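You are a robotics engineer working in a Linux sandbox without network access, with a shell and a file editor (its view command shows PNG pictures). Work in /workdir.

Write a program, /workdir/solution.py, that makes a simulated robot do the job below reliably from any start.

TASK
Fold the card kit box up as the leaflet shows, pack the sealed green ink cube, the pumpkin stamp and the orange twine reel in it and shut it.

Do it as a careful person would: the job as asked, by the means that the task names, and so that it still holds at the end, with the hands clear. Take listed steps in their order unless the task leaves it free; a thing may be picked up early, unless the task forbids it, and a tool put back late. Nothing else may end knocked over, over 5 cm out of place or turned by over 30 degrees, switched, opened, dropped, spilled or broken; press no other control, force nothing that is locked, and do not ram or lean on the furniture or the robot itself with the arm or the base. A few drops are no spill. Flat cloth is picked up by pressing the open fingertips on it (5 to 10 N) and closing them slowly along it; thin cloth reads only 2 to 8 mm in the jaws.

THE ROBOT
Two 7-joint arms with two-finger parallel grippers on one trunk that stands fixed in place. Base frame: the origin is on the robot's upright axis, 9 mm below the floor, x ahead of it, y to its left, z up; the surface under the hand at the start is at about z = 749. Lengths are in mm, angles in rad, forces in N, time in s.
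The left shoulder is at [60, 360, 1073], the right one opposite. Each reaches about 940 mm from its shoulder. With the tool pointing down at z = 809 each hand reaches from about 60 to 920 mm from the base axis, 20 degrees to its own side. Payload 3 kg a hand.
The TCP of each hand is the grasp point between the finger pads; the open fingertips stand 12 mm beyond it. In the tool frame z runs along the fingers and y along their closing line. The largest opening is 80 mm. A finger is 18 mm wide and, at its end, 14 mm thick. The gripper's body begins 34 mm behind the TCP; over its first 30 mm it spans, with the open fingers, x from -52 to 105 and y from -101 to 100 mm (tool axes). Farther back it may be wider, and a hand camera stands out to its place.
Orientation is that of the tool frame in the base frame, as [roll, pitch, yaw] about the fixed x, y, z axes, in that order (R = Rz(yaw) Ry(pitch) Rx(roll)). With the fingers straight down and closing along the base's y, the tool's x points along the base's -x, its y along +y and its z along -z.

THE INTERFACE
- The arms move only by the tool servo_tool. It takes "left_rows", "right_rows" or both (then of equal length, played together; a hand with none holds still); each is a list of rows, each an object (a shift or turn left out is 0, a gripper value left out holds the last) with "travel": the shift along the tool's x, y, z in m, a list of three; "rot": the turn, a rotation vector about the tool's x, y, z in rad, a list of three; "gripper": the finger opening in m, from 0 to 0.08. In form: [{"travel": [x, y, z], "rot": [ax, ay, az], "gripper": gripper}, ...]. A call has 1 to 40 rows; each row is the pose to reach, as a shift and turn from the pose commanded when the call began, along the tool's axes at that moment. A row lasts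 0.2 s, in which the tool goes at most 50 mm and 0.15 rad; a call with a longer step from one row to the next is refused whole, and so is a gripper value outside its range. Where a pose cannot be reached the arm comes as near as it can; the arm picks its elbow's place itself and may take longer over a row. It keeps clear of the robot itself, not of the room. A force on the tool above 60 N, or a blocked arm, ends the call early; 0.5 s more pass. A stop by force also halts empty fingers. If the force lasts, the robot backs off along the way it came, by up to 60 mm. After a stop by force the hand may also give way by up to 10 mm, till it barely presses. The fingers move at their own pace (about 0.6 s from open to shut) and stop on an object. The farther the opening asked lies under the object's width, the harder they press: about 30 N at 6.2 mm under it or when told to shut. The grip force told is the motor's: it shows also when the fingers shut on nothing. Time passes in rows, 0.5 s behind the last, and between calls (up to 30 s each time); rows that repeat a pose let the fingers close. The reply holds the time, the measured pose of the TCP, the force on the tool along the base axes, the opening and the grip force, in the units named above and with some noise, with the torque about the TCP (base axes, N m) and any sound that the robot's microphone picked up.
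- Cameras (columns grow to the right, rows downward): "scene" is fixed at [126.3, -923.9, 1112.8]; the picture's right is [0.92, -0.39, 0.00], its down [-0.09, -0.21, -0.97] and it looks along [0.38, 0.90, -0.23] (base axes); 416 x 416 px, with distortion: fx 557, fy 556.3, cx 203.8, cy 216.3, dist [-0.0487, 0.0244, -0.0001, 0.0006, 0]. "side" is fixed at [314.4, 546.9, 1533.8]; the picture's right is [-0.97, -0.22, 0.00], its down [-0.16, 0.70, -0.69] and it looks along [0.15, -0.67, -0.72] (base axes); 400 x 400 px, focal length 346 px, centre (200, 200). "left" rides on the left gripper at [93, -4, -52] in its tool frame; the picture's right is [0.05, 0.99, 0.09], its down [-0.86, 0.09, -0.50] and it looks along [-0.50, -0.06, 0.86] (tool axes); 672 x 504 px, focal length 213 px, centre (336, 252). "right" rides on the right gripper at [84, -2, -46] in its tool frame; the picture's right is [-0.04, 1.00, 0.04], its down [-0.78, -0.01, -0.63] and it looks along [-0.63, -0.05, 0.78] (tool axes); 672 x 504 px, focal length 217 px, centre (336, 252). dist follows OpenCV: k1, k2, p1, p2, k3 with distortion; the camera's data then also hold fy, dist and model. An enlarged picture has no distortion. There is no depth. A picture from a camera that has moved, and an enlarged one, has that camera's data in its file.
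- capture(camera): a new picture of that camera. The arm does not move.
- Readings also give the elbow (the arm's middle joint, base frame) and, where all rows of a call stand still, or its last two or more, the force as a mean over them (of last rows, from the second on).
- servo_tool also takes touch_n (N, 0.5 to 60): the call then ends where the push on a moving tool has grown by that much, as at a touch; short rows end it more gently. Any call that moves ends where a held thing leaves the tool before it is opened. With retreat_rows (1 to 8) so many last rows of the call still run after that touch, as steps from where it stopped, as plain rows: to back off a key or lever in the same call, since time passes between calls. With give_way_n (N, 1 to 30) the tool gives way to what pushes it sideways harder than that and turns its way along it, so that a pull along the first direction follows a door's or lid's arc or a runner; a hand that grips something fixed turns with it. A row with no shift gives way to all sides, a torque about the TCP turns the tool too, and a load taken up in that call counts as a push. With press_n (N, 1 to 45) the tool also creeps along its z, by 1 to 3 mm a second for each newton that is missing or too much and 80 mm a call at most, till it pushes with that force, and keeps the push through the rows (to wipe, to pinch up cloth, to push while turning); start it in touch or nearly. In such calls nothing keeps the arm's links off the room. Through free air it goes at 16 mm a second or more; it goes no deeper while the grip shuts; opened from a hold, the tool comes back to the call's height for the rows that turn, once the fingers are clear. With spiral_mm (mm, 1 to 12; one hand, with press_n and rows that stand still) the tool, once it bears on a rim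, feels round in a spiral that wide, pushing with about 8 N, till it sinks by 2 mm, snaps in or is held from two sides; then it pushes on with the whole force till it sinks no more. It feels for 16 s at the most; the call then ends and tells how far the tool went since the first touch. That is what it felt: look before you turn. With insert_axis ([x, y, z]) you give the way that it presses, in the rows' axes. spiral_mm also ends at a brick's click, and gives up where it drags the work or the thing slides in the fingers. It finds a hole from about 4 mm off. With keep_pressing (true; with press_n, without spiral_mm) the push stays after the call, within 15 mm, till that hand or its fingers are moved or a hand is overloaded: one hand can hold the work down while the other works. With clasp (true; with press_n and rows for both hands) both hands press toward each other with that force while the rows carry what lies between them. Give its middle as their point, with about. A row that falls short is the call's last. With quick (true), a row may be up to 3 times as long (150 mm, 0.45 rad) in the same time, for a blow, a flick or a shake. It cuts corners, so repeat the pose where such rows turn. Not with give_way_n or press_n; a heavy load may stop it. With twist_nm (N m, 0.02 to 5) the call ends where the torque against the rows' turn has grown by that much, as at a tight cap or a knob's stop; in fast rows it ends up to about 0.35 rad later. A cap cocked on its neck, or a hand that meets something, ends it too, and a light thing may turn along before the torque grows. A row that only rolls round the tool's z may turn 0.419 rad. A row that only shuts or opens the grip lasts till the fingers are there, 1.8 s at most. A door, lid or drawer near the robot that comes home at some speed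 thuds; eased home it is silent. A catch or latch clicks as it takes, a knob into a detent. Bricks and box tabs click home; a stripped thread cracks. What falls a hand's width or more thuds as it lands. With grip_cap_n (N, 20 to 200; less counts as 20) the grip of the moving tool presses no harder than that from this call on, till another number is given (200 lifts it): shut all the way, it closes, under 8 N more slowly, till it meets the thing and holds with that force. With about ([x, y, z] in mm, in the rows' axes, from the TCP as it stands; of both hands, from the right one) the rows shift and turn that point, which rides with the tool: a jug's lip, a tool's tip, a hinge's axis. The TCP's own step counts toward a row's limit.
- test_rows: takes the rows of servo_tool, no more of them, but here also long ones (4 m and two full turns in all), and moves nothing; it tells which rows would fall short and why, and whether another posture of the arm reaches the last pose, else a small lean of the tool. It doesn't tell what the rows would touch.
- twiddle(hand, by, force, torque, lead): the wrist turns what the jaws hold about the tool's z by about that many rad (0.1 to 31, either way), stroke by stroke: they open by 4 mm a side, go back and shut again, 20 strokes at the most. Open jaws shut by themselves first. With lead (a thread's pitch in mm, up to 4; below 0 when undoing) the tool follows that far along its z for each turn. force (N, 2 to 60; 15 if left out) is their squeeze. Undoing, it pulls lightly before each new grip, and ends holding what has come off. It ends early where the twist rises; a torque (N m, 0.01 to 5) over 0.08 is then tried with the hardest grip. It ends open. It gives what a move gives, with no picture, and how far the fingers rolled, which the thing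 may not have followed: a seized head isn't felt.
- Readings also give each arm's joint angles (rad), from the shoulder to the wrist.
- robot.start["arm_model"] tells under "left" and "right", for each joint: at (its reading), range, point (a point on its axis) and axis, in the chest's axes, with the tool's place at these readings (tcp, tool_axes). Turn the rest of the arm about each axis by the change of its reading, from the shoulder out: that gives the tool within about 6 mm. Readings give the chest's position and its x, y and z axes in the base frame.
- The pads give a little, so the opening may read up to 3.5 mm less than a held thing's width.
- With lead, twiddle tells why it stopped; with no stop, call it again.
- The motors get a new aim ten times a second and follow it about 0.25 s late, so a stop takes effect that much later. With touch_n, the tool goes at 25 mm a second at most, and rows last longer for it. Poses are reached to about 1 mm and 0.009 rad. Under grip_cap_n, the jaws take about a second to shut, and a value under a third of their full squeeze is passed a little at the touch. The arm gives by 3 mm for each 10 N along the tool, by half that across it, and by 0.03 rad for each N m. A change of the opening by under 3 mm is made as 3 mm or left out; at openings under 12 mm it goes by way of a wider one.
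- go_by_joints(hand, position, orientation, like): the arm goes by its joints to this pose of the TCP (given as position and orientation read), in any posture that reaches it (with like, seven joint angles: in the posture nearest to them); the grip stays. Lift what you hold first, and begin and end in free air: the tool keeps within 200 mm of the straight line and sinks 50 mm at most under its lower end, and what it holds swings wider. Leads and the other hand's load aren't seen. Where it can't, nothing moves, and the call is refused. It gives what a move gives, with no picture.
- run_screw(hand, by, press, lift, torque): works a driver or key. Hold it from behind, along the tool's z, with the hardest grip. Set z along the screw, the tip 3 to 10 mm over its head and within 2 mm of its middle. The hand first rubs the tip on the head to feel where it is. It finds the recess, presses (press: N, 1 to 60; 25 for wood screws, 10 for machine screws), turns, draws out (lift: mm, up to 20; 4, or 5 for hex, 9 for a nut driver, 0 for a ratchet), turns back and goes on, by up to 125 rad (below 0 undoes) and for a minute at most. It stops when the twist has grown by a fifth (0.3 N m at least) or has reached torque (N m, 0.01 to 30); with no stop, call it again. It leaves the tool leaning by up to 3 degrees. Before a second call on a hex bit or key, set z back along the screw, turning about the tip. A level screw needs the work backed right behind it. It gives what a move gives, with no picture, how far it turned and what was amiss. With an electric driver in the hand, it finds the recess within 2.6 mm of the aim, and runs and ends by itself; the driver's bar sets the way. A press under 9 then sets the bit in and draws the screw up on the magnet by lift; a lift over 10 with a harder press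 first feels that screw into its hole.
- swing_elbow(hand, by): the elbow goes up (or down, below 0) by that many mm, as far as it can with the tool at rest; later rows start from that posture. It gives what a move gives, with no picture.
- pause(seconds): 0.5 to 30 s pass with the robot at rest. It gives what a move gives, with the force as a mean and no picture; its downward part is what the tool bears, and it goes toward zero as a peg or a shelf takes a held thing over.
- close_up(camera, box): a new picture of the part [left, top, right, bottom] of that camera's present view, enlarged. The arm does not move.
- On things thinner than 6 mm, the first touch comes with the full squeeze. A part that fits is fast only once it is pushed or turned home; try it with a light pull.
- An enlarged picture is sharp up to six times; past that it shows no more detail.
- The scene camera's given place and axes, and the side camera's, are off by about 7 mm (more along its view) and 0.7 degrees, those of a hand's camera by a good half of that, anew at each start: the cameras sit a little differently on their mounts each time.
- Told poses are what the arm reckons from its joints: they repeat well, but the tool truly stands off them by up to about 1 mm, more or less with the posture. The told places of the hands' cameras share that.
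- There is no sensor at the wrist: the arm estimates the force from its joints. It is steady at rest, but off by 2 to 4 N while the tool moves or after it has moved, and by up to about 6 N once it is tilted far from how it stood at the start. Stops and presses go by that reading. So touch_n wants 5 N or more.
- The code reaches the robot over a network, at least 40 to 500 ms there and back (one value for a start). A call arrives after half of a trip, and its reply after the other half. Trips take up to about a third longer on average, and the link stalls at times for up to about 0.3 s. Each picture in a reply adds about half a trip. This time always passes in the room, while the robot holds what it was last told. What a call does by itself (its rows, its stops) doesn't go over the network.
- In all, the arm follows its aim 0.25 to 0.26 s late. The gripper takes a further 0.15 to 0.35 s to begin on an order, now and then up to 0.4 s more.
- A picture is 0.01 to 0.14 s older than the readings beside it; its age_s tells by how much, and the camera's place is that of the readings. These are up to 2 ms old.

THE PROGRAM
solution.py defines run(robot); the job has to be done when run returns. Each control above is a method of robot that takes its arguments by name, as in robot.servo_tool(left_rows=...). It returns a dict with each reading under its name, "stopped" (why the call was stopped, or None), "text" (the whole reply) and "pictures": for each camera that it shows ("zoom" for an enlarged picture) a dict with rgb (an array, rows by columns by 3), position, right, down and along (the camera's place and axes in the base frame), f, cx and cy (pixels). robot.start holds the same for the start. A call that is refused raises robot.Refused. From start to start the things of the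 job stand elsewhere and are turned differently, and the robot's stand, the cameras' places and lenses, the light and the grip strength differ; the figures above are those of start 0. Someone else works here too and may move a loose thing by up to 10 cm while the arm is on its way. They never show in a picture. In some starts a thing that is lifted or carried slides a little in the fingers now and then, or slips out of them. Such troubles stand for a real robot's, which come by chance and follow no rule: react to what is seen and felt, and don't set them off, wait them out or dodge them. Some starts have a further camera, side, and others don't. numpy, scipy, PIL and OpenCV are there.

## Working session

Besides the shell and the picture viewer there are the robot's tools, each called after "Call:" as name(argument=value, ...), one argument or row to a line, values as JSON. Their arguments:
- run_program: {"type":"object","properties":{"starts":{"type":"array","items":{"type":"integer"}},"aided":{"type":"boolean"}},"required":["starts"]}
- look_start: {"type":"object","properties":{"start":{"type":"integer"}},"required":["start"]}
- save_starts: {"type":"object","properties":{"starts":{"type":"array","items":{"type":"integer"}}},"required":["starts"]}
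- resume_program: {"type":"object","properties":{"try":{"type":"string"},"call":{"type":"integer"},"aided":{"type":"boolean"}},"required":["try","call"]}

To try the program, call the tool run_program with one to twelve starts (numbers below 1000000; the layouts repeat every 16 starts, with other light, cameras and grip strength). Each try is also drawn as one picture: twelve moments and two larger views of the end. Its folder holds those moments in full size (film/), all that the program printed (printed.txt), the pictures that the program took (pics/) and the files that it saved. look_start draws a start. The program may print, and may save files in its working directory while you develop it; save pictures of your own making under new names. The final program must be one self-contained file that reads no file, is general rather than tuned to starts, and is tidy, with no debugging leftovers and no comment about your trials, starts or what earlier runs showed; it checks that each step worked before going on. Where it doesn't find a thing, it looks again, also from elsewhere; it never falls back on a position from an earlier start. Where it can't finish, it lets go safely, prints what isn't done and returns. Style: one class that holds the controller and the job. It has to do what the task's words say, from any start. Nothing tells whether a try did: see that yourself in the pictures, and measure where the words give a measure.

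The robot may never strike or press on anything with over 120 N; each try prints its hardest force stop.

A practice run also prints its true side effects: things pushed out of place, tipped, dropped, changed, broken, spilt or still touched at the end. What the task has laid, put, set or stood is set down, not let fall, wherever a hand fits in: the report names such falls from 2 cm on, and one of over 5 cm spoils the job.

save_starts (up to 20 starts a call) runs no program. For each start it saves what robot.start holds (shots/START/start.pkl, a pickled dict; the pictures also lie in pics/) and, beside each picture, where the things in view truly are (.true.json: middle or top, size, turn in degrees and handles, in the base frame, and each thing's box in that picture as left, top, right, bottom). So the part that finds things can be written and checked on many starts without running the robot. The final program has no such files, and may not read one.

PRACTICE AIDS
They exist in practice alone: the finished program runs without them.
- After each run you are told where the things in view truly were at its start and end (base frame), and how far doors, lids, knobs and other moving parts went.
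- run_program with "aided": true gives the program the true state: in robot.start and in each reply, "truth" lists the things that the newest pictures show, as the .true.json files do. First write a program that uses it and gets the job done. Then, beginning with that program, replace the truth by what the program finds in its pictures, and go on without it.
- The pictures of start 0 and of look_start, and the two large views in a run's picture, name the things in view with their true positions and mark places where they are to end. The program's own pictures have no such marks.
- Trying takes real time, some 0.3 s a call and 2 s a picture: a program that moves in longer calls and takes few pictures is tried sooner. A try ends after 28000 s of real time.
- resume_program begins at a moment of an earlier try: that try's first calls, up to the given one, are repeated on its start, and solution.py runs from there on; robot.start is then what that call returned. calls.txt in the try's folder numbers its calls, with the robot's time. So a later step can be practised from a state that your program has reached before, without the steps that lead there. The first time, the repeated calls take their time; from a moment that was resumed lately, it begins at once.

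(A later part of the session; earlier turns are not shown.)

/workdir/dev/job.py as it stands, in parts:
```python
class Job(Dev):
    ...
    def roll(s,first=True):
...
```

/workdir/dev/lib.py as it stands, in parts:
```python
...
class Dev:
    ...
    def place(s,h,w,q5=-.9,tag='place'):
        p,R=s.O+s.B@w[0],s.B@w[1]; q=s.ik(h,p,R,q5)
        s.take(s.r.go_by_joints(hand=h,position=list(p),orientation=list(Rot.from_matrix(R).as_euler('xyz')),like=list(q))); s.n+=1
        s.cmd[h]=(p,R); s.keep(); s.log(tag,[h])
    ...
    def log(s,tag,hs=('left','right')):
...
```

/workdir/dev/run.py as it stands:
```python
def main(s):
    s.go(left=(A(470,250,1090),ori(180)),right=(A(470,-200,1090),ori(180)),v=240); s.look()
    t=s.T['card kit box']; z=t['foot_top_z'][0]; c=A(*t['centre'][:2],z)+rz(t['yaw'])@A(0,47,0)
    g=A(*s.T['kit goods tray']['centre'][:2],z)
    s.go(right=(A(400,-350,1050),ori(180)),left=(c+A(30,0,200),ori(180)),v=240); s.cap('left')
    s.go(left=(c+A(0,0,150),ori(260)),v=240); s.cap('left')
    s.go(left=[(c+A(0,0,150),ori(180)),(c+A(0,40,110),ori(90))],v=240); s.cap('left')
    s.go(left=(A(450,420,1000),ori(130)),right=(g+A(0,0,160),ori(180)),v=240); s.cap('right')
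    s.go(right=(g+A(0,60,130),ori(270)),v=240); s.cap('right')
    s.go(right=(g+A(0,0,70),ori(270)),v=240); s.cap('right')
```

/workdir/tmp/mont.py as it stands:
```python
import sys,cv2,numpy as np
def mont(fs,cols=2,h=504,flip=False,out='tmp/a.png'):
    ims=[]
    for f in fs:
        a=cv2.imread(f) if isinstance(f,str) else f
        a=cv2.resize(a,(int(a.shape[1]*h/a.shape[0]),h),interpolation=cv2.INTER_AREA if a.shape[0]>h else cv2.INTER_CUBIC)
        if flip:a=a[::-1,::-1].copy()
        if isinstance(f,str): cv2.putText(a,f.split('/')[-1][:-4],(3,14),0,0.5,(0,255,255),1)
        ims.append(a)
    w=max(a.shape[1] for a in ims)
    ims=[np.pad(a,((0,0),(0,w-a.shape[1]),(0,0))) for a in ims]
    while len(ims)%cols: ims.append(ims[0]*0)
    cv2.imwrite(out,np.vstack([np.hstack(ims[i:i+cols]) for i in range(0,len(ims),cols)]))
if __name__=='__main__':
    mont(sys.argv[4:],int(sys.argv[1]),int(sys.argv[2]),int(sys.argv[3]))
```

```bash
cd /workdir
ls runs/067_start16/pics; cat runs/067_start16/pics/*_left.json | head -c 600; python3 tmp/mont.py 4 300 0 runs/067_start19/pics/*.png runs/067_start21/pics/*.png
```

```text
000_left.json
000_left.png
000_right.json
000_right.png
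000_scene.json
000_scene.png
000_side.json
000_side.png
002_left.json
002_left.png
003_right.json
003_right.png
005_left.json
005_left.png
008_left.json
008_left.png
011_left.json
011_left.png
013_right.json
013_right.png
016_right.json
016_right.png
018_right.json
018_right.png
{"position": [320.5, 58.7, 1127.0], "right": [-0.0238, 0.9994, -0.0242], "down": [0.8172, 0.0334, 0.5754], "along": [0.5759, -0.0062, -0.8175], "f": 198.9, "cx": 336.0, "cy": 252.0, "age_s": 0.033}{"position": [383.1, 256.5, 1141.3], "right": [-0.0238, 0.9994, -0.0249], "down": [0.8172, 0.0339, 0.5753], "along": [0.5758, -0.0067, -0.8175], "f": 198.9, "cx": 336.0, "cy": 252.0, "age_s": 0.056}{"position": [436.4, -18.3, 1000.1], "right": [-0.0222, 0.9995, -0.0217], "down": [0.818, 0.0307, 0.5744], "along": [0.5748, -0.005, -0.8182], "f": 198.9, "cx": 336.0, "cy": 252.0, "age_s": 0.027}{"positio
```

View /workdir/tmp/a.png

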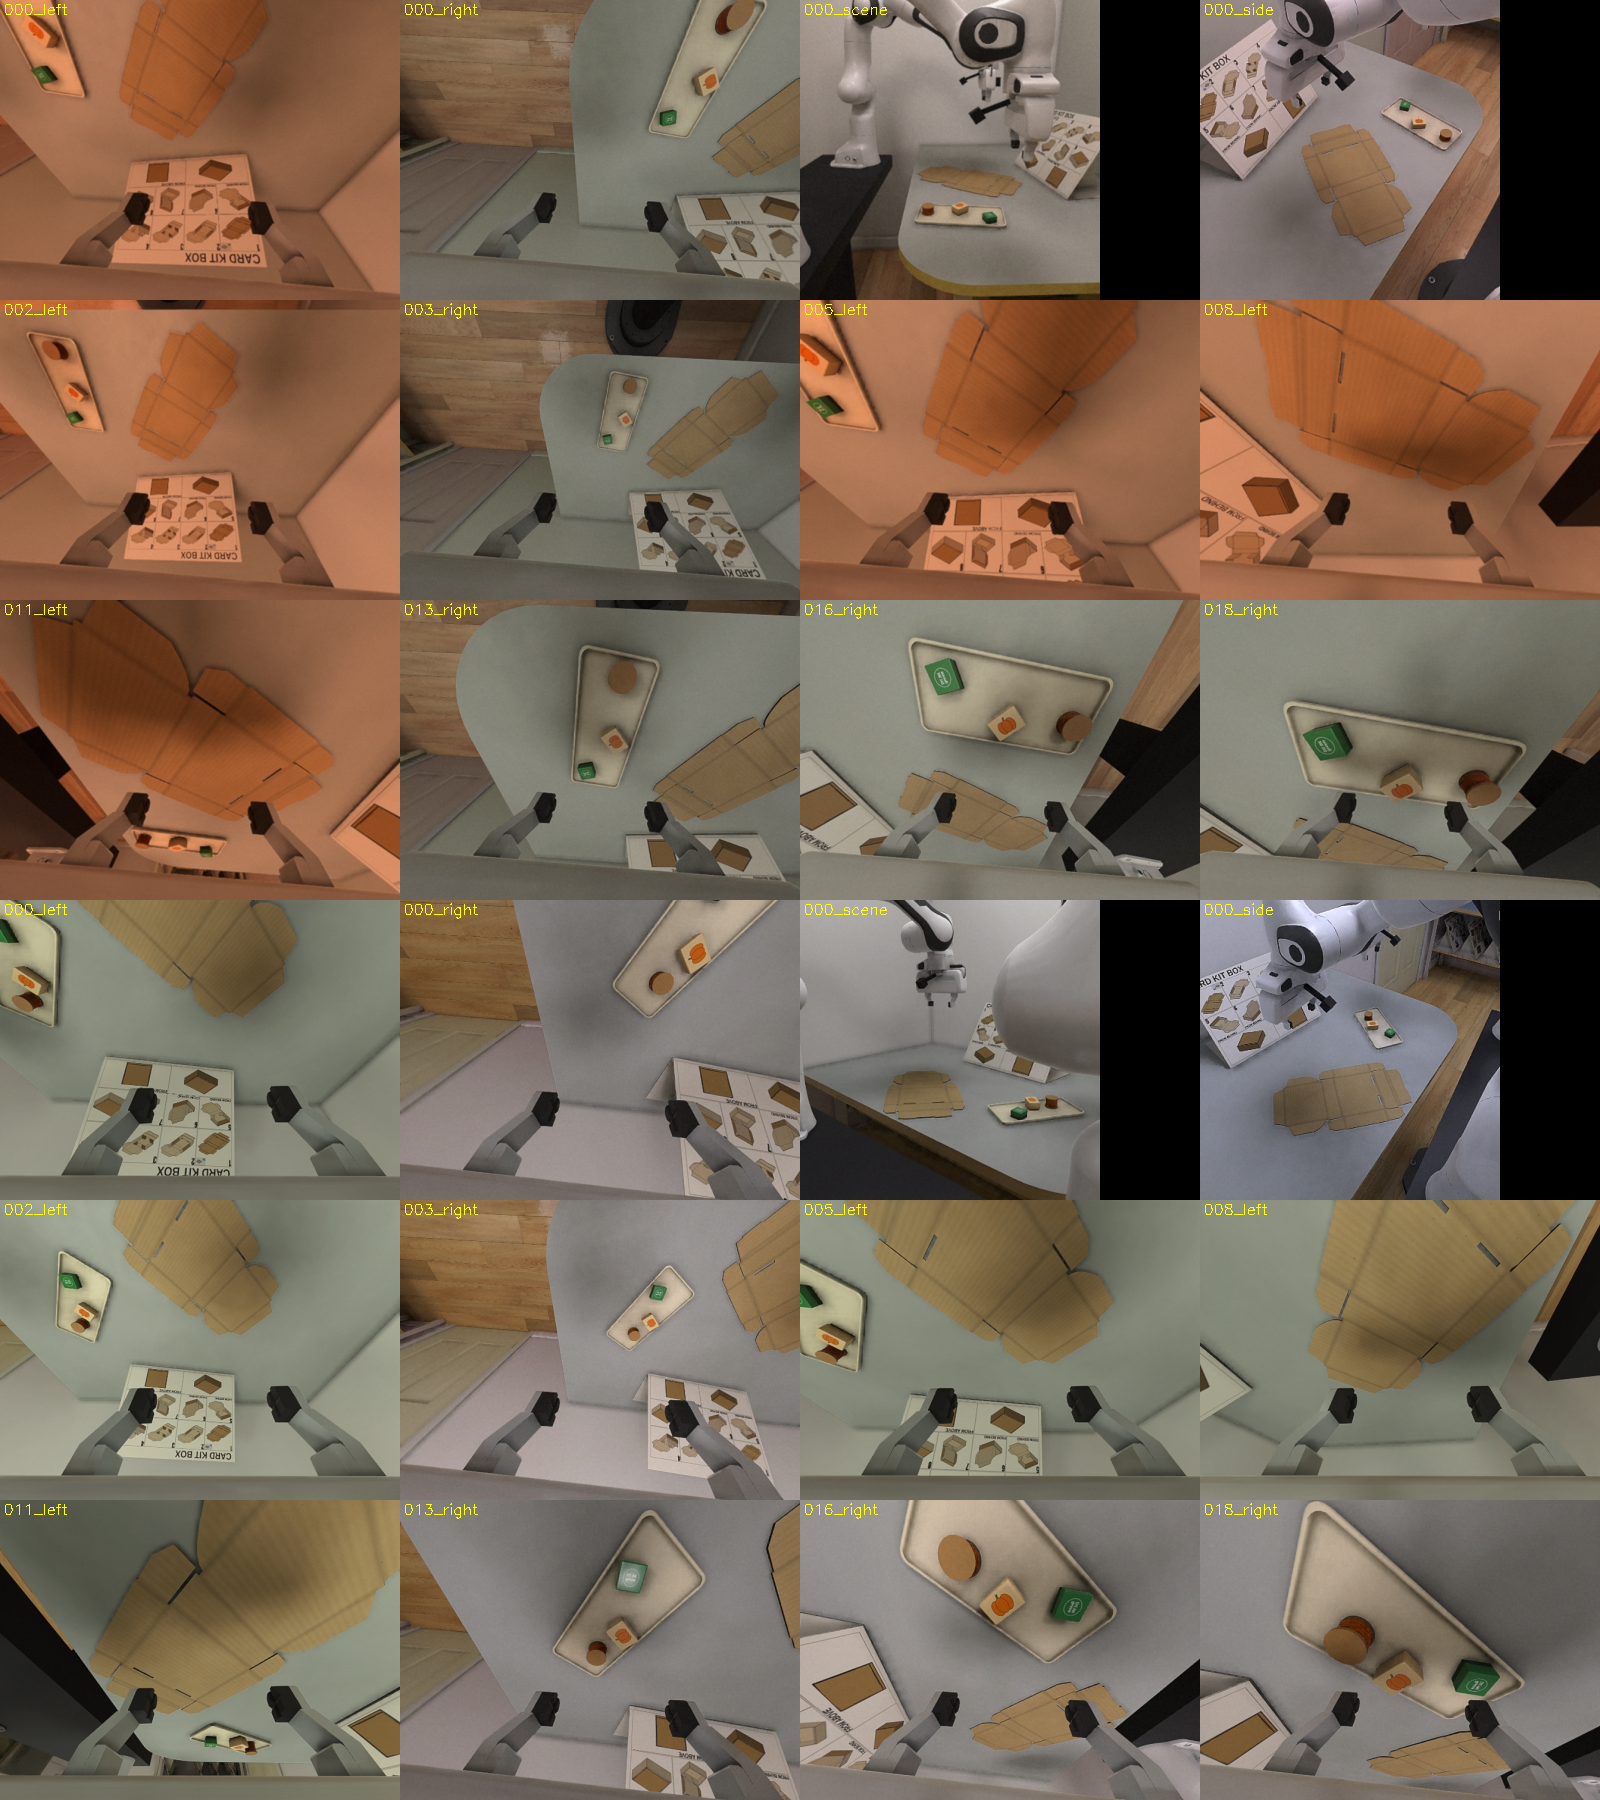

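```bash
cd /workdir && cat > tmp/ld.py <<'E'
import json,glob,cv2,numpy as np
def pic(f):
    p={k:(np.array(v) if isinstance(v,list) else v) for k,v in json.load(open(f[:-4]+'.json')).items()}; p['rgb']=cv2.imread(f)[:,:,::-1].copy(); p['file']=f; return p
def proj(p,X):
    d=np.asarray(X,float)-p['position']; z=d@p['along']; return np.stack([p['cx']+p['f']*(d@p['right'])/z,p['cy']+p['f']*(d@p['down'])/z],-1)
def truth(d):
    S=json.load(open(d+'/states.json')); return S[max(S,key=int)]['T']
E
cat > tmp/t1.py <<'E'
import sys; sys.path.insert(0,'tmp'); from ld import *
np.set_printoptions(precision=2,suppress=True,linewidth=200)
ims=[]
for d in sorted(glob.glob('runs/067_*')):
    T=truth(d); fs=sorted(glob.glob(d+'/pics/0*[th].png'))[2:]
    for f in (fs[2],fs[6]):
        p=pic(f); L=np.log(cv2.GaussianBlur(p['rgb'].astype('f'),(0,0),1)+4); C=np.dstack([L[...,0]-L[...,2],L[...,1]-L[...,2]])
        t=T['card kit box']; a=np.radians(t['yaw']); B=np.array([[np.cos(a),-np.sin(a),0],[np.sin(a),np.cos(a),0],[0,0,1]])
        def g(X):
            q=proj(p,X).astype(int).reshape(-1,2); q=q[(q[:,0]>0)&(q[:,0]<672)&(q[:,1]>0)&(q[:,1]<504)]; return np.median(C[q[:,1],q[:,0]],0)
        rr=np.random.rand(200,3)-.5
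        tab=g(t['centre']+(rr*[20,200,0]+[140,0,0])@B.T); card=g(t['centre']+(rr*[200,200,0])@B.T)
        o=f"{d[-2:]} {f[-9:-4]} tab{tab} palm{np.median(C[495:].reshape(-1,2),0)-tab} card{card-tab} sd{C[495:].std((0,1))[0]:.3f}"
        if 'right' in f:
            for n in('sealed green ink cube','pumpkin stamp','orange twine reel','kit goods tray'):
                o+=f" {n[-4:]}{g(np.array(T[n]['centre'])+rr*([25,25,0] if 'tray' not in n else [100,100,0])+[0,0,10])-tab}"
            c=proj(p,T['kit goods tray']['centre']).astype(int); x,y=np.clip(c[0]-200,0,272),np.clip(c[1]-150,0,204)
            w=np.clip(p['rgb']*np.exp(-np.r_[tab,0]+np.r_[tab,0].mean())*1.3,0,255).astype('u1')
            ims+=[w[y:y+300,x:x+400,::-1].copy(),cv2.applyColorMap(np.clip((C[...,0]-tab[0]+.3)*200,0,255).astype('u1'),cv2.COLORMAP_TURBO)[y:y+300,x:x+400].copy()]
        print(o)
from mont import mont
mont(ims,4,260)
E
sed -i "s/^if __name__/if __name__/" tmp/mont.py; python3 tmp/t1.py
```

```text
16 _left tab[0.1  0.06] palm[0.06 0.02] card[0.5 0.3] sd0.009
16 right tab[ 0.   -0.03] palm[0.03 0.01] card[0.47 0.26] sd0.019 cube[-0.    0.57] tamp[0.69 0.35] reel[0.6  0.29] tray[0.17 0.1 ]
18 _left tab[-0.04 -0.01] palm[0.08 0.03] card[0.52 0.27] sd0.029
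18 right tab[-0.06 -0.05] palm[0.1  0.05] card[0.56 0.34] sd0.015 cube[-0.05  0.58] tamp[1.78 0.96] reel[0.85 0.47] tray[0.25 0.16]
19 _left tab[0.73 0.34] palm[ 0.05 -0.  ] card[0.52 0.31] sd0.018
19 right tab[0.08 0.08] palm[0.04 0.01] card[0.43 0.24] sd0.011 cube[-0.06  0.34] tamp[1.07 0.56] reel[0.68 0.36] tray[0.16 0.09]
20 _left tab[-0.17 -0.04] palm[0.06 0.01] card[0.48 0.28] sd0.013
20 right tab[-0.06  0.02] palm[0.06 0.01] card[0.46 0.27] sd0.009 cube[-0.08  0.41] tamp[1.08 0.57] reel[nan nan] tray[0.16 0.09]
21 _left tab[0.08 0.11] palm[0.06 0.01] card[0.53 0.32] sd0.011
21 right tab[0.05 0.02] palm[0.07 0.03] card[0.51 0.34] sd0.033 cube[-0.15  0.52] tamp[2.   1.34] reel[0.74 0.46] tray[0.21 0.14]
22 _left tab[0.04 0.08] palm[0.05 0.01] card[0.49 0.27] sd0.006
22 right tab[-0.04 -0.07] palm[0.07 0.04] card[0.49 0.3 ] sd0.031 cube[-0.12  0.49] tamp[0.78 0.35] reel[0.67 0.39] tray[0.2  0.13]
24 _left tab[0.03 0.07] palm[0.05 0.02] card[0.46 0.28] sd0.107
24 right tab[0.03 0.06] palm[0.06 0.02] card[0.49 0.34] sd0.012 cube[-0.2   0.52] tamp[1.34 0.84] reel[0.71 0.45] tray[0.2  0.14]
25 _left tab[0.02 0.05] palm[0.1  0.04] card[0.58 0.36] sd0.018
25 right tab[0.09 0.02] palm[0.08 0.04] card[0.48 0.29] sd0.036 cube[-0.02  0.56] tamp[1.63 0.94] reel[0.67 0.37] tray[0.2  0.13]
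27 _left tab[0.07 0.07] palm[0.06 0.02] card[0.55 0.34] sd0.020
27 right tab[0.06 0.06] palm[0.05 0.02] card[0.54 0.33] sd0.016 cube[-0.1   0.46] tamp[1.63 0.95] reel[0.78 0.43] tray[0.24 0.15]
28 _left tab[-0.08 -0.  ] palm[0.05 0.01] card[0.48 0.31] sd0.010
28 right tab[-0.02  0.04] palm[ 0.04 -0.  ] card[0.5  0.29] sd0.016 cube[-0.06  0.48] tamp[1.01 0.47] reel[0.69 0.38] tray[0.19 0.11]
29 _left tab[-0.08  0.05] palm[0.06 0.02] card[0.5  0.34] sd0.013
29 right tab[-0.06  0.02] palm[0.01 0.  ] card[0.47 0.31] sd0.137 cube[-0.13  0.4 ] tamp[2.04 1.4 ] reel[0.71 0.45] tray[0.18 0.12]
30 _left tab[0.05 0.06] palm[0.11 0.04] card[0.58 0.38] sd0.043
30 right tab[0.14 0.04] palm[0.05 0.02] card[0.49 0.31] sd0.054 cube[-0.08  0.33] tamp[1.84 1.17] reel[0.71 0.4 ] tray[0.22 0.13]
numpy/_core/fromnumeric.py:3860: RuntimeWarning: Mean of empty slice.
  return _methods._mean(a, axis=axis, dtype=dtype,
numpy/_core/_methods.py:136: RuntimeWarning: invalid value encountered in divide
  ret = um.true_divide(
```

View /workdir/tmp/a.png

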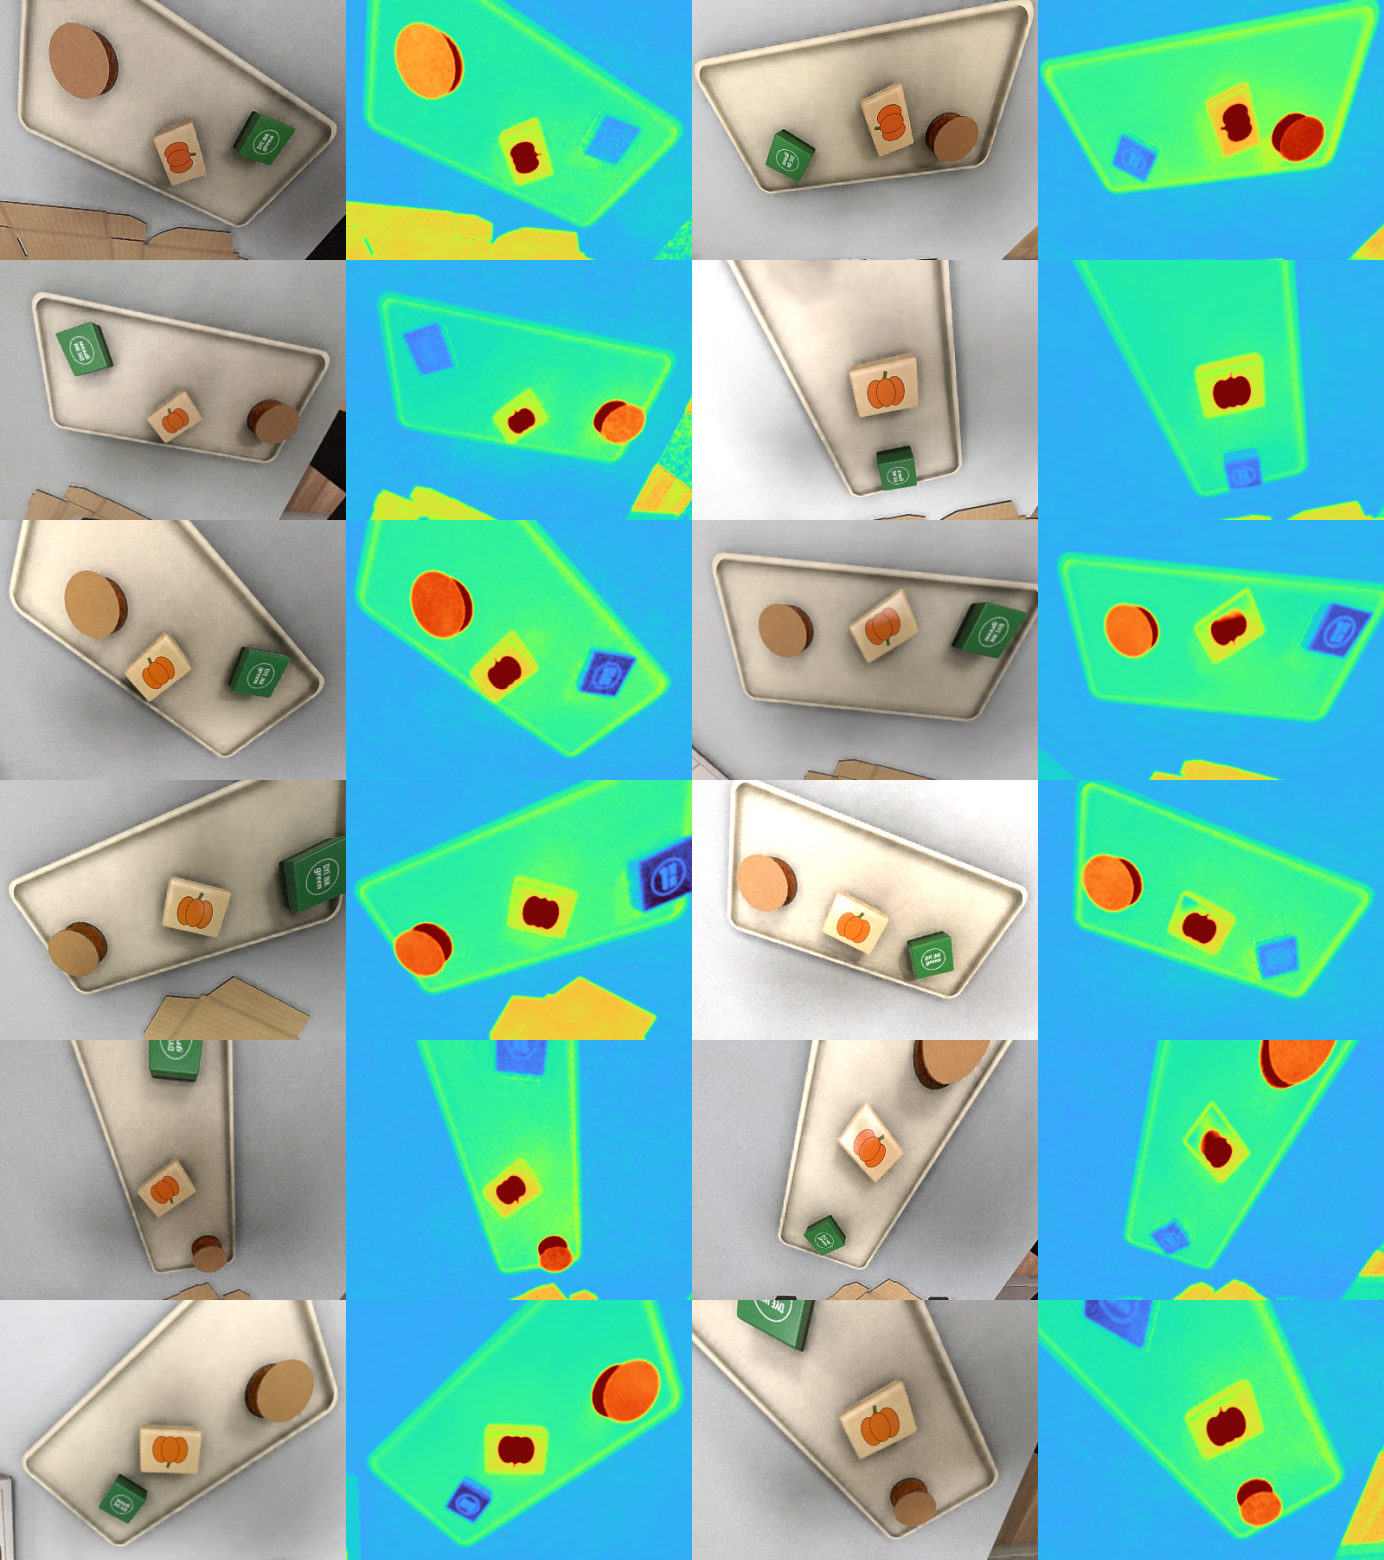

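```bash
cd /workdir && cat > tmp/t2.py <<'E'
import sys; sys.path.insert(0,'tmp'); from ld import *
ims=[]; S=.25
ys,xs=np.meshgrid(np.arange(1000,-500,-1/S),np.arange(1100,100,-1/S))
for d in sorted(glob.glob('runs/067_*')):
    T=truth(d); fs=sorted(glob.glob(d+'/pics/0*[th].png'))[2:]; z=T['card kit box']['foot_top_z'][0]
    acc=np.zeros(xs.shape+(3,),'u1'); pts=[]
    for f in (fs[1],fs[0]):
        p=pic(f); X=np.dstack([xs,ys,xs*0+z]); q=proj(p,X).astype('f'); m=(q[...,0]>0)&(q[...,0]<671)&(q[...,1]>0)&(q[...,1]<330)
        if 'left' in f: m&=ys>0
        acc[m]=cv2.remap(p['rgb'],q,None,1)[m]
        L=np.log(cv2.GaussianBlur(p['rgb'].astype('f').mean(2),(0,0),1.2)+8); g=np.hypot(*np.gradient(L))
        r,c=np.nonzero(g[:310]>.022); D=p['along']+np.outer(c-336,p['right'])/p['f']+np.outer(r-252,p['down'])/p['f']
        P=p['position']+D*((z-p['position'][2])/D[:,2])[:,None]; pts.append(P[(P[:,1]>0)==('left' in f)])
    P=np.vstack(pts); i,j=((1100-P[:,0])*S).astype(int),((1000-P[:,1])*S).astype(int); k=(i>=0)&(j>=0)&(i<xs.shape[0])&(j<xs.shape[1]); acc[i[k],j[k]]=acc[i[k],j[k]]//2+np.array([127,0,0],'u1')
    for x in(200,400,600,800,1000): cv2.line(acc,(0,int((1100-x)*S)),(999,int((1100-x)*S)),(0,255,255) if x==400 else (0,0,255))
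    for y in(800,600,400,200,0,-200): cv2.line(acc,(int((1000-y)*S),0),(int((1000-y)*S),999),(0,255,255) if y==0 else (0,0,255))
    cv2.putText(acc,d[-2:],(3,15),0,.6,(255,255,0),2); ims.append(acc[:,:,::-1].copy())
    print(d[-2:],[ (T[k]['centre'],T[k]['size'],T[k]['yaw']) for k in ('kit box leaflet','kit goods tray') if k in T])
from mont import mont
mont(ims,3,330)
E
python3 tmp/t2.py
```

```text
16 [([404.0, -236.0, 754.0], [118.0, 241.0, 11.0], 66.0)]
18 [([588.0, -132.0, 747.0], [113.0, 243.0, 12.0], -81.0)]
19 [([482.0, -148.0, 737.0], [116.0, 258.0, 10.0], -96.0)]
20 [([502.0, -188.0, 736.0], [117.0, 234.0, 11.0], 13.0)]
21 [([525.0, -100.0, 753.0], [113.0, 243.0, 11.0], 53.0)]
22 [([638.0, -133.0, 740.0], [117.0, 251.0, 10.0], 85.0)]
24 [([840.0, 238.0, 865.0], [420.0, 193.0, 265.0], -101.0), ([442.0, -103.0, 738.0], [103.0, 242.0, 11.0], -77.0)]
25 [([661.0, -153.0, 740.0], [106.0, 227.0, 12.0], 73.0)]
27 [([559.0, -2.0, 751.0], [107.0, 233.0, 11.0], -162.0)]
28 [([567.0, -196.0, 749.0], [118.0, 245.0, 11.0], -24.0)]
29 [([958.0, -66.0, 868.0], [420.0, 193.0, 265.0], -109.0), ([658.0, -267.0, 741.0], [118.0, 230.0, 11.0], -54.0)]
30 [([447.0, -108.0, 747.0], [115.0, 252.0, 12.0], -146.0)]
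```

View /workdir/tmp/a.png

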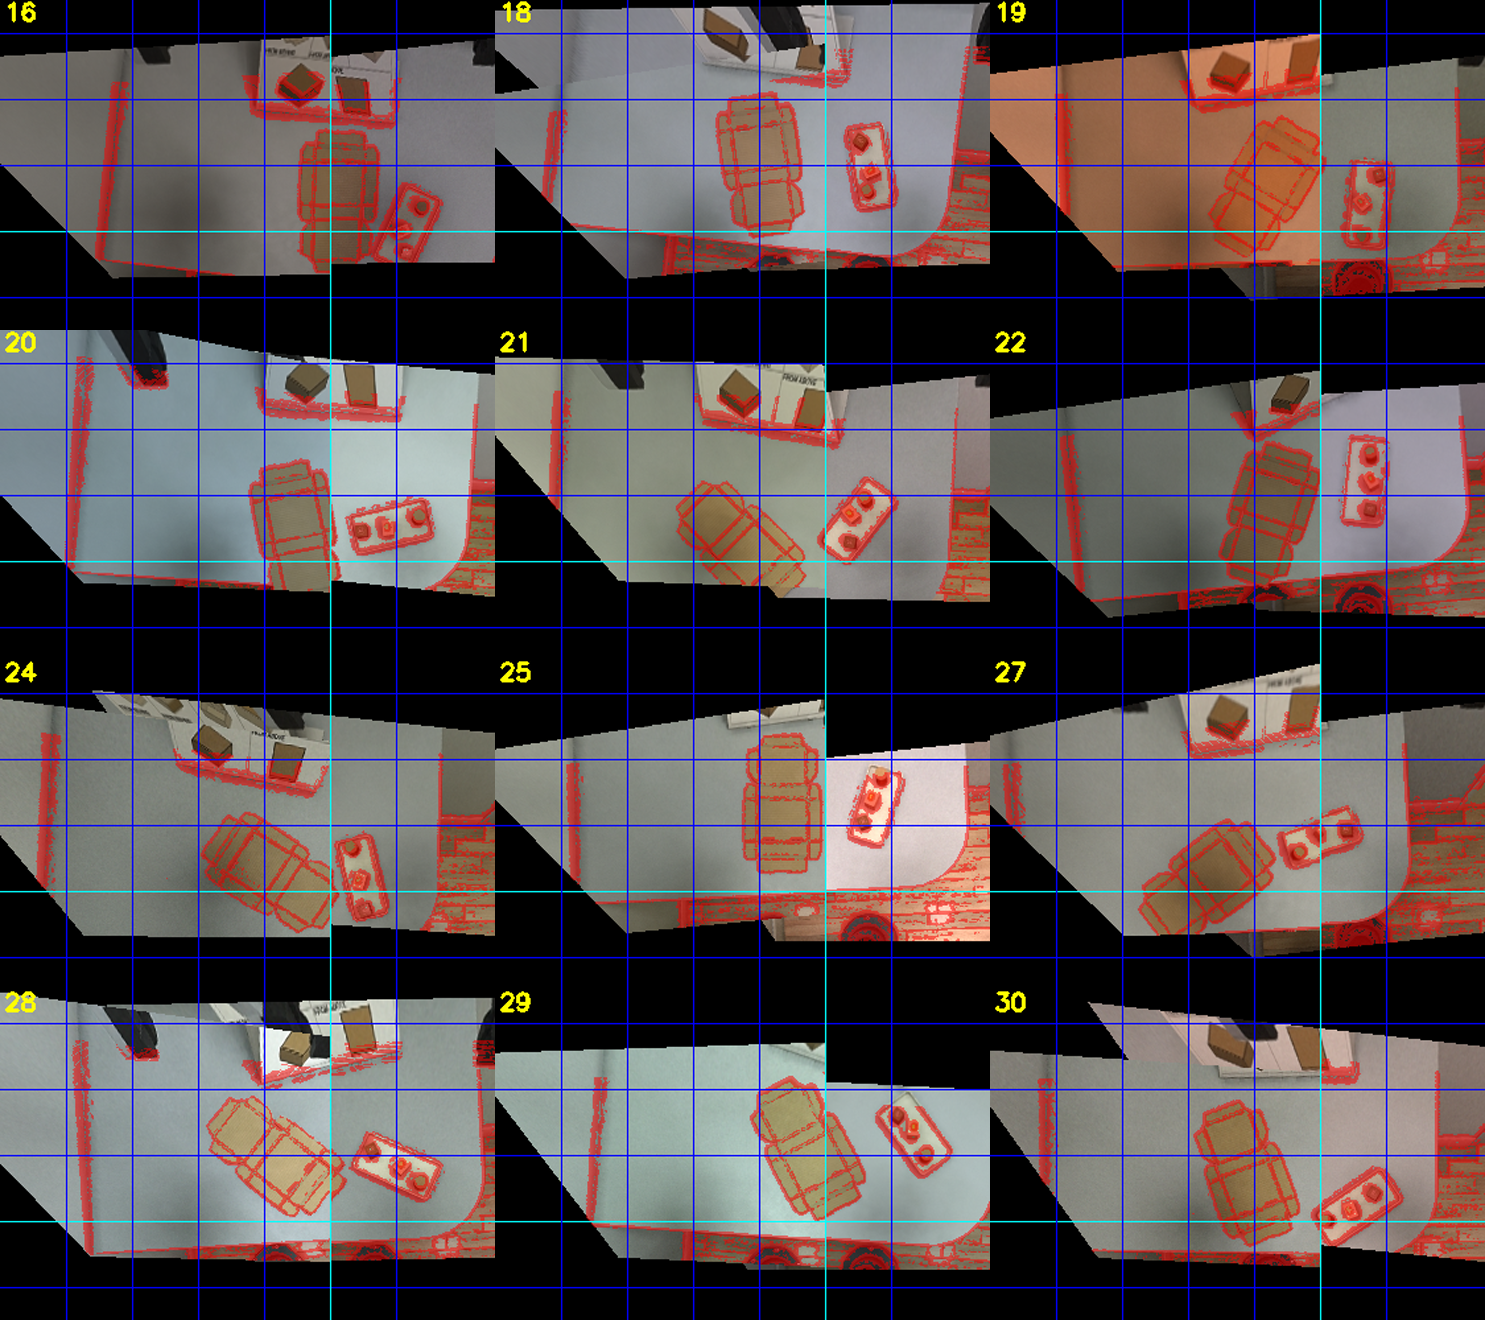

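```bash
cd /workdir && mkdir -p src && cat > src/0head.py <<'E'
"""Fold the card kit box as its leaflet shows, pack the three goods in it and shut it.

Lengths are in mm, angles in degrees, forces in N.  Waypoints are (TCP, tool axes, finger gap)
in the box's frame: its origin lies on the table under the middle of the box's floor, v points
to the lid, u to the side that is far from the robot once the blank lies at its work place.
The right hand then works at the front of the box and the left hand at its back.
"""
import cv2
import numpy as np
from scipy.spatial.transform import Rotation

LEFT, RIGHT = 'left', 'right'
END = {LEFT: 1, RIGHT: -1}
SIDE = {1: 'far', -1: 'near'}
CARD = 3.0


def vec(*values):
    return np.array(values, float)


def cos(angle):
    return np.cos(np.radians(angle))


def sin(angle):
    return np.sin(np.radians(angle))


def wrap(angle, period=360):
    return (angle + period / 2) % period - period / 2


def rx(a):
    return np.array([[1, 0, 0], [0, cos(a), -sin(a)], [0, sin(a), cos(a)]])


def ry(a):
    return np.array([[cos(a), 0, sin(a)], [0, 1, 0], [-sin(a), 0, cos(a)]])


def rz(a):
    return np.array([[cos(a), -sin(a), 0], [sin(a), cos(a), 0], [0, 0, 1]])


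def facing(azimuth, lean_to=0, lean=0):
    """Tool axes, fingers down, camera toward azimuth, the wrist leaning toward lean_to."""
    return rz(lean_to) @ ry(lean) @ rz(azimuth - lean_to) @ np.diag([1.0, -1.0, -1.0])


def outward(hand, lean):
    """Tool axes with the camera and the wrist's lean toward the hand's own end of the box."""
    return facing(90 * END[hand], 90 * END[hand], lean)


def at(point, axes, gap=None, x=0, y=0, z=12):
    """The waypoint that brings the tool's point (x, y, z), by default the tips, to a point."""
    return vec(*point) - axes @ vec(x, y, z), axes, gap


def rectangle(u0, u1, v0, v1):
    return [(u0, v0), (u1, v0), (u1, v1), (u0, v1)]


def mirrored(half):
    return half + [(-u, v) for u, v in reversed(half)]


def prism(outline, low, high, cuts=1):
    """Points round the foot and the top of an upright prism, each edge cut into pieces."""
    corners = np.array(outline, float)
    ring = np.linspace(corners, np.roll(corners, -1, 0), cuts, endpoint=False).reshape(-1, 2)
    return np.vstack([np.c_[ring, np.full(len(ring), z)] for z in (low, high)])


def pattern():
    """The blank's panels: the parent, a point on the crease, its direction, the flat outline."""
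    panels = {
        'floor': (None, (0, 0), (1, 0), rectangle(-76.5, 76.5, -66.5, 66)),
        'front wall': ('floor', (0, -66.5), (-1, 0), rectangle(-78, 78, -107.5, -66.5)),
        'wall top': ('front wall', (0, -107.5), (-1, 0), rectangle(-75, 75, -114.5, -107.5)),
        'inner wall': ('wall top', (0, -114.5), (-1, 0), mirrored([(73, -114.5), (71.5, -153.5)])),
        'back wall': ('floor', (0, 66), (1, 0), rectangle(-77, 77, 66, 107)),
        'lid': ('back wall', (0, 107), (1, 0), rectangle(-73.5, 73.5, 107, 230.5)),
        'flap': ('lid', (0, 230.5), (1, 0), mirrored([(67, 230.5), (65, 256), (56, 264.5)])),
    }
    for k, name in SIDE.items():
        halves = {
            'side': ('floor', (76.5, 0), (0, -k), rectangle(76.5, 118, -63.5, 63.5)),
            'front ear': (f'{name} side', (0, -63.5), (-1, 0),
                          [(80, -63.5), (116.5, -63.5), (116.5, -106), (108, -116), (80, -116)]),
            'back ear': (f'{name} side', (0, 63.5), (1, 0),
                         [(80, 63.5), (116.5, 63.5), (116.5, 102), (108, 112), (80, 112)]),
            'wing': ('lid', (73.5, 0), (0, -k),
                     [(73.5, 115.5), (90, 126), (105, 153), (105, 213), (96, 224), (73.5, 226)]),
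        }
        for part, (parent, (u, v), axis, outline) in halves.items():
            panels[f'{name} {part}'] = (parent, (k * u, v), axis, [(k * a, b) for a, b in outline])
    return panels


PANELS = pattern()
CELL = 4
GRID = np.dstack(np.meshgrid(np.arange(100, 1150, CELL), np.arange(-650, 900, CELL),
                             indexing='ij')).astype(float)


class KitBoxJob:
    """The controller for both arms and the job that it does."""

    def __init__(self, robot):
        self.robot = robot
        self.state = robot.start
        self.arm_model = robot.start['arm_model']
        self.aim = {hand: self.measured(hand) for hand in END}
        self.origin = vec(0, 0, 740)
        self.yaw = 0.0
        self.folds = dict.fromkeys(PANELS, 0.0)
        self.white = {}
        self.mount = {hand: np.zeros(6) for hand in END}

    def measured(self, hand):
        axes = Rotation.from_euler('xyz', self.state[f'{hand}_orientation']).as_matrix()
        return vec(*self.state[f'{hand}_position']), axes

E
cat > src/2vision.py <<'E'
    # ------------------------------------------------------------------ seeing

    def snap(self, hand):
        """A hand camera's view as two colour maps: 'warm' (table 0, card 1) and 'green'."""
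        picture = self.robot.capture(camera=hand)['pictures'][hand]
        view = {key: picture[key] for key in ('position', 'f', 'cx', 'cy')}
        view.update(hand=hand, axes=np.c_[picture['right'], picture['down'], picture['along']])
        rgb = cv2.GaussianBlur(picture['rgb'].astype(np.float32), (0, 0), 0.8)
        if hand not in self.white:
            self.white[hand] = self.table_colour(view, rgb)
        red, green, blue = np.log(rgb / self.white[hand] + 4).transpose(2, 0, 1)
        hands = [self.project(view, part) for owner in END for part in self.hand_parts(owner, hand)]
        hidden = cv2.dilate(self.silhouette(hands, red.shape), np.ones((13, 13))) > 0
        shade = cv2.GaussianBlur(np.log(rgb.mean(2) + 8), (0, 0), 0.9)
        maps = dict(warm=2 * (red - blue), green=3 * (green - red),
                    rough=np.hypot(*np.gradient(shade)))
        view.update({key: np.where(hidden, np.nan, image).astype(np.float32)
                     for key, image in maps.items()})
        return view

    def table_colour(self, view, rgb):
        """The bare table's colour, the least warm of the common ones before the robot."""
        x, y = GRID.transpose(2, 0, 1)
        seen = self.from_above(view, rgb)[(abs(x - 580) < 160) & (abs(y - 120) < 400)]
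        seen = seen[np.isfinite(seen).all(1)]
        warmth = np.log((seen[:, 0] + 1) / (seen[:, 2] + 1))
        colour = seen[abs(warmth - np.percentile(warmth, 25)) < 0.05].mean(0)
        return colour / colour.mean()

    def hand_parts(self, hand, seen_by):
        """Convex blocks round the parts of a hand that may hide something."""
        half = self.state[f'{hand}_finger_gap'] / 2
        parts = [prism(rectangle(-22, 22, -102, 102), -100, -34, 8)]
        for k in SIDE:
            tip = prism(rectangle(-9, 9, k * half, k * (half + 15)), -5, 12)
            parts.append(np.vstack([tip, prism(rectangle(-11, 11, k * half, k * (half + 27)),
                                               -34, -22)]))
        if hand != seen_by:
            parts += [prism(rectangle(-52, 50, -50, 50), -300, -55, 4),
                      prism(rectangle(-33, 33, -102, 102), -100, -50, 4),
                      prism(rectangle(20, 110, -28, 28), -85, -30, 4)]
        position, axes = self.measured(hand)
        return [part @ axes.T + position for part in parts]

    def project(self, view, points, mount=None):
        """Pixels of base-frame points, allowing for the camera's true seat; NaN behind it."""
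        mount = self.mount[view['hand']] if mount is None else mount
        local = (points - view['position']) @ view['axes'] - mount[:3]
        local = local - np.cross(np.radians(mount[3:]), local)
        depth = np.where(local[..., 2:] > 10, local[..., 2:], np.nan)
        return local[..., :2] / depth * view['f'] + (view['cx'], view['cy'])

    @staticmethod
    def sample(image, pixels):
        return cv2.remap(image, np.nan_to_num(pixels, nan=-9).astype(np.float32), None,
                         cv2.INTER_LINEAR, borderValue=(np.nan,) * 3)

    def from_above(self, view, image, height=0):
        """An image laid out on GRID, at a height over the table."""
        level = np.full(GRID.shape[:2], self.origin[2] + height)
        return self.sample(image, self.project(view, np.dstack([GRID, level])))

    def plan_view(self, views, key, height=0):
        """The mean of the views' maps from above; NaN where none of them sees."""
        maps = np.array([self.from_above(view, view[key], height) for view in views])
        count = np.isfinite(maps).sum(0)
        return np.nansum(maps, 0) / np.where(count, count, np.nan)

    @staticmethod
    def hull(pixels):
        """Indices of the projected points that make up their convex outline."""
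        ahead = np.flatnonzero(np.isfinite(pixels[:, 0]))
        if len(ahead) < 3:
            return ahead[:0]
        return ahead[cv2.convexHull(pixels[ahead].astype(np.float32), returnPoints=False).ravel()]

    def silhouette(self, solids, size):
        mask = np.zeros(size, np.uint8)
        for pixels in solids:
            corners = pixels[self.hull(pixels)]
            if len(corners):
                cv2.fillConvexPoly(mask, np.round(corners * 8).astype(np.int32), 1, shift=3)
        return mask

    def match(self, solids, likeness):
        """Search the whole table for a flat shape; gives its (x, y, yaw) and a score up to 1."""
        likeness = np.nan_to_num(likeness).astype(np.float32)
        reach = int(np.abs(np.vstack(solids)).max() * 1.15 / CELL) + 6
        padded = np.pad(likeness, reach)
        found = []
        for yaw in range(-180, 180, 4):
            inside = self.silhouette([(s @ rz(yaw).T)[:, 1::-1] / CELL + reach for s in solids],
                                     (2 * reach + 1,) * 2)
            ring = cv2.dilate(inside, np.ones((11, 11))) - inside
            stencil = (inside / inside.sum() - ring / ring.sum()).astype(np.float32)
            _, score, _, (j, i) = cv2.minMaxLoc(cv2.matchTemplate(padded, stencil, cv2.TM_CCORR))
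            found.append((score, (*GRID[i, j], yaw)))
        score, pose = max(found)
        return vec(*pose), score

    def find_edges(self, image, solids, reach):
        """Look across a silhouette's rim for the step from bright to dark in the image.

        Gives the mixes of the solids' points that lie on the rim, the normals there, the
        distances to the step in pixels, and how much of the rim was in view.
        """
        points = np.vstack(solids)
        starts = np.cumsum([0] + [len(pixels) for pixels in solids])
        hulls = [self.hull(pixels) + start for pixels, start in zip(solids, starts)]
        a, b = np.concatenate(hulls), np.concatenate([np.roll(hull, -1) for hull in hulls])
        length = np.linalg.norm(points[b] - points[a], axis=1)
        run = np.arange(2, length.sum(), 4)
        edge = np.searchsorted(np.cumsum(length), run)
        a, b, share = a[edge], b[edge], ((np.cumsum(length)[edge] - run) / length[edge])[:, None]
        spots = share * points[a] + (1 - share) * points[b]
        normals = (points[b] - points[a])[:, ::-1] * (1, -1) / length[edge, None]
        keep = (abs(spots / image.shape[::-1] - 0.5) < 0.5).all(1)
        if not keep.any():
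            return None
        mask = self.silhouette(solids, image.shape).astype(np.float32)
        beyond = spots[keep, None] + normals[keep, None] * vec(1.6, 3, 5)[:, None]
        keep[keep] = self.sample(mask, beyond).max(1) < 0.4
        if not keep.any():
            return None
        offsets = np.arange(-reach - 2, reach + 2.01, 0.25)
        across = self.sample(image, spots[keep, None] + normals[keep, None] * offsets[:, None])
        visible = np.isfinite(across[:, abs(offsets) <= 3]).all(1)
        step, offsets = np.nan_to_num(across[:, :-16] - across[:, 16:]), offsets[8:-8]
        peak = np.argmax(step * (1 - 0.3 * abs(offsets) / reach), 1)
        height = step[np.arange(len(peak)), peak]
        weight = np.maximum(step - 0.6 * height[:, None], 1e-9)
        weight *= abs(offsets - offsets[peak, None]) < 3
        good = visible & (height > 0.3) & (abs(offsets[peak]) < reach - 0.5)
        keep[keep] = good
        distance = (weight @ offsets / weight.sum(1))[good]
        return (a[keep], b[keep], share[keep]), normals[keep], distance, visible.sum()

    def fit(self, draw, start, spread, views, images, reaches=(16, 12, 8, 5, 4, 4)):
        """Tune the values for which draw(values, view) matches the outlines in the images.

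        Gives the values and the share of the visible outline that lies on a true edge.
        """
        values, spread = vec(*start), vec(*spread)
        quality = 0
        for reach in reaches:
            rows, misses, rim = [np.zeros((0, len(values)))], [np.zeros(0)], 0
            for view, image in zip(views, images):
                solids = draw(values, view)
                edges = self.find_edges(image, solids, reach)
                if edges is None:
                    continue
                (a, b, share), normals, distance, visible = edges
                moves = np.array([np.vstack(draw(values + nudge, view)) - np.vstack(solids)
                                  for nudge in 0.01 * np.eye(len(values))]) / 0.01
                rows.append(((share * moves[:, a] + (1 - share) * moves[:, b]) * normals).sum(2).T)
                misses.append(distance)
                rim += visible
            rows, misses = np.nan_to_num(np.vstack(rows)), np.concatenate(misses)
            change = np.zeros(len(values))
            for scale in (reach, reach / 2, reach / 4):
                weighted = rows.T * 0.3 / (1 + ((misses - rows @ change) / scale) ** 2)
                change = np.linalg.solve(weighted @ rows + np.diag(spread ** -2),
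                                         weighted @ misses + (start - values) / spread ** 2)
            values = values + change
            quality = (abs(misses - rows @ change) < 2.5).sum() / max(rim, 20)
        return values, quality

    def box_solids(self, pose=None, folds=None):
        """The panels' points in the base frame, for a pose (x, y, yaw) and fold angles."""
        x, y, yaw = (*self.origin[:2], self.yaw) if pose is None else pose
        folds = {**self.folds, **(folds or {})}
        frames = {None: (rz(yaw), vec(x, y, self.origin[2]))}
        solids = []
        for name, (parent, hinge, (u, v), outline) in PANELS.items():
            axes, shift = frames[parent]
            turned = axes @ (rx(u * folds[name]) if u else ry(v * folds[name]))
            frames[name] = turned, shift + (axes - turned) @ vec(*hinge, CARD / 2)
            solids.append(prism(outline, 0, CARD, 4) @ turned.T + frames[name][1])
        return solids

    def calibrate(self, views):
        """Find the flat blank and, from views all round it, how the cameras truly sit."""
        def draw(values, view):
            mount = values[3:9] if view['hand'] == LEFT else values[9:]
            return [self.project(view, solid, mount) for solid in self.box_solids(values[:3])]

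        start = np.r_[self.origin[:2], self.yaw, self.mount[LEFT], self.mount[RIGHT]]
        values, quality = self.fit(draw, start, [20, 20, 5] + [3, 3, 3, 0.4, 0.4, 0.4] * 2, views,
                                   [np.clip(view['warm'], 0, 1) for view in views])
        if quality > 0.7:
            self.origin[:2], self.yaw = values[:2], values[2]
            self.mount = {LEFT: values[3:9], RIGHT: values[9:]}
        return quality

E
cat > tmp/off.py <<'E'
"""offline use of the vision code on saved pictures"""
import sys,pickle,time; sys.path.insert(0,'/workdir/tmp'); from ld import *
from mont import mont
exec(''.join(open(f).read() for f in sorted(glob.glob('/workdir/src/[0-8]*.py'))))
np.set_printoptions(precision=2,suppress=True,linewidth=200)
class FR:
    def __init__(s): s.start=pickle.load(open('/workdir/shots/1/start.pkl','rb'))
    def capture(s,camera): return {'pictures':{camera:s.p}}
def mkjob(): return KitBoxJob(FR())
def view(j,f,S=None):
    h='left' if 'left' in f else 'right'; j.robot.p=p=pic(f)
    if S is not None:
        def err(z):
            R=Rotation.from_euler('xyz',z['st'][h+'_orientation']).as_matrix(); return np.linalg.norm(z['st'][h+'_position']+R@[88,0,-48]-p['position'])+.01*abs(z['n']-int(f.split('/')[-1][:3]))
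        j.state=dict(j.state,**min(S.values(),key=err)['st'])
    v=j.snap(h); v['rgb']=p['rgb']; return v
def overlay(j,v,solids):
    m=j.silhouette([j.project(v,s) for s in solids],v['warm'].shape); im=np.clip(v['rgb']/j.white[v['hand']]*1.2,0,255).astype('u1')
    im[np.isnan(v['warm'])]//=np.array([2,2,1],'u1'); im[m>cv2.erode(m,None)]=(0,255,0); return im[:,:,::-1].copy()
E
cat > tmp/t3.py <<'E'
from off import *
ims=[]; acc=[]
U,V=np.meshgrid(np.arange(-130,130,.5),np.arange(-170,280,.5),indexing='ij')
for d in sorted(glob.glob('runs/067_*')):
    T=truth(d); S=json.load(open(d+'/states.json')); fs=sorted(glob.glob(d+'/pics/0*[th].png'))[2:]; t=T['card kit box']
    j=mkjob(); t0=time.time(); vs=[view(j,f,S) for f in fs]; t1=time.time()
    W=j.plan_view(vs[:2],'warm'); pose,sc=j.match([s-[0,0,740] for s in j.box_solids((0,0,0))],np.clip(1.5-2.5*abs(W-1),0,1))
    tp,ts=j.match([prism(rectangle(-57,57,-121,121),0,1)],np.clip(1.6-5*abs(W-.45),0,1)); t2=time.time()
    j.origin=vec(*pose[:2],t['foot_top_z'][0]); j.yaw=pose[2]
    q=j.calibrate([vs[0]]+vs[2:5]); tr=vec(*t['centre'][:2],t['yaw']); g=T['kit goods tray']
    print(d[-2:],pose-tr,'%.2f'%sc,'tray',tp[:2]-g['centre'][:2],wrap(tp[2]-g['yaw'],180),'%.2f'%ts,'fit',vec(*j.origin[:2],j.yaw)-tr,'%.2f'%q,j.mount['left'],'t %.1f %.1f %.1f'%(t1-t0,t2-t1,time.time()-t2))
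    for v in vs[2:5]:
        X=np.dstack([U,V,U*0+3])@rz(j.yaw).T+j.origin; px=j.project(v,X); a=j.sample((v['rgb']/j.white['left']).astype('f'),px); a[np.isnan(j.sample(v['warm'],px))]=np.nan
        a[np.linalg.norm(X-v['position'],axis=2)>270]=np.nan; acc.append(a/np.nanmedian(a))
    if d[-2:] in('16','19'): ims+=[overlay(j,v,j.box_solids()) for v in vs[2:5]]
mont(ims,3,400)
a=np.nan_to_num(np.nanmean(acc,0)); np.save('tmp/avg.npy',a); a=cv2.resize(np.clip(a*140,0,255).astype('u1')[:,:,::-1],None,fx=1.75,fy=1.75)
b=cv2.imread('tmp/a.png'); cv2.imwrite('tmp/a.png',np.vstack([b[:,:a.shape[1]],a]))
E
PYTHONPATH=tmp python3 tmp/t3.py
```

```text
Traceback (most recent call last):
  File "/workdir/tmp/t3.py", line 1, in <module>
    from off import *
  File "/workdir/tmp/off.py", line 2, in <module>
    import sys,pickle,time; sys.path.insert(0,'/workdir/tmp'); from ld import *
                                                               ^^^^^^^^^^^^^^^^
  File "/workdir/tmp/ld.py", line 1, in <module>
    import json,glob,cv2,numpy as np
ModuleNotFoundError: No module named 'cv2'
```

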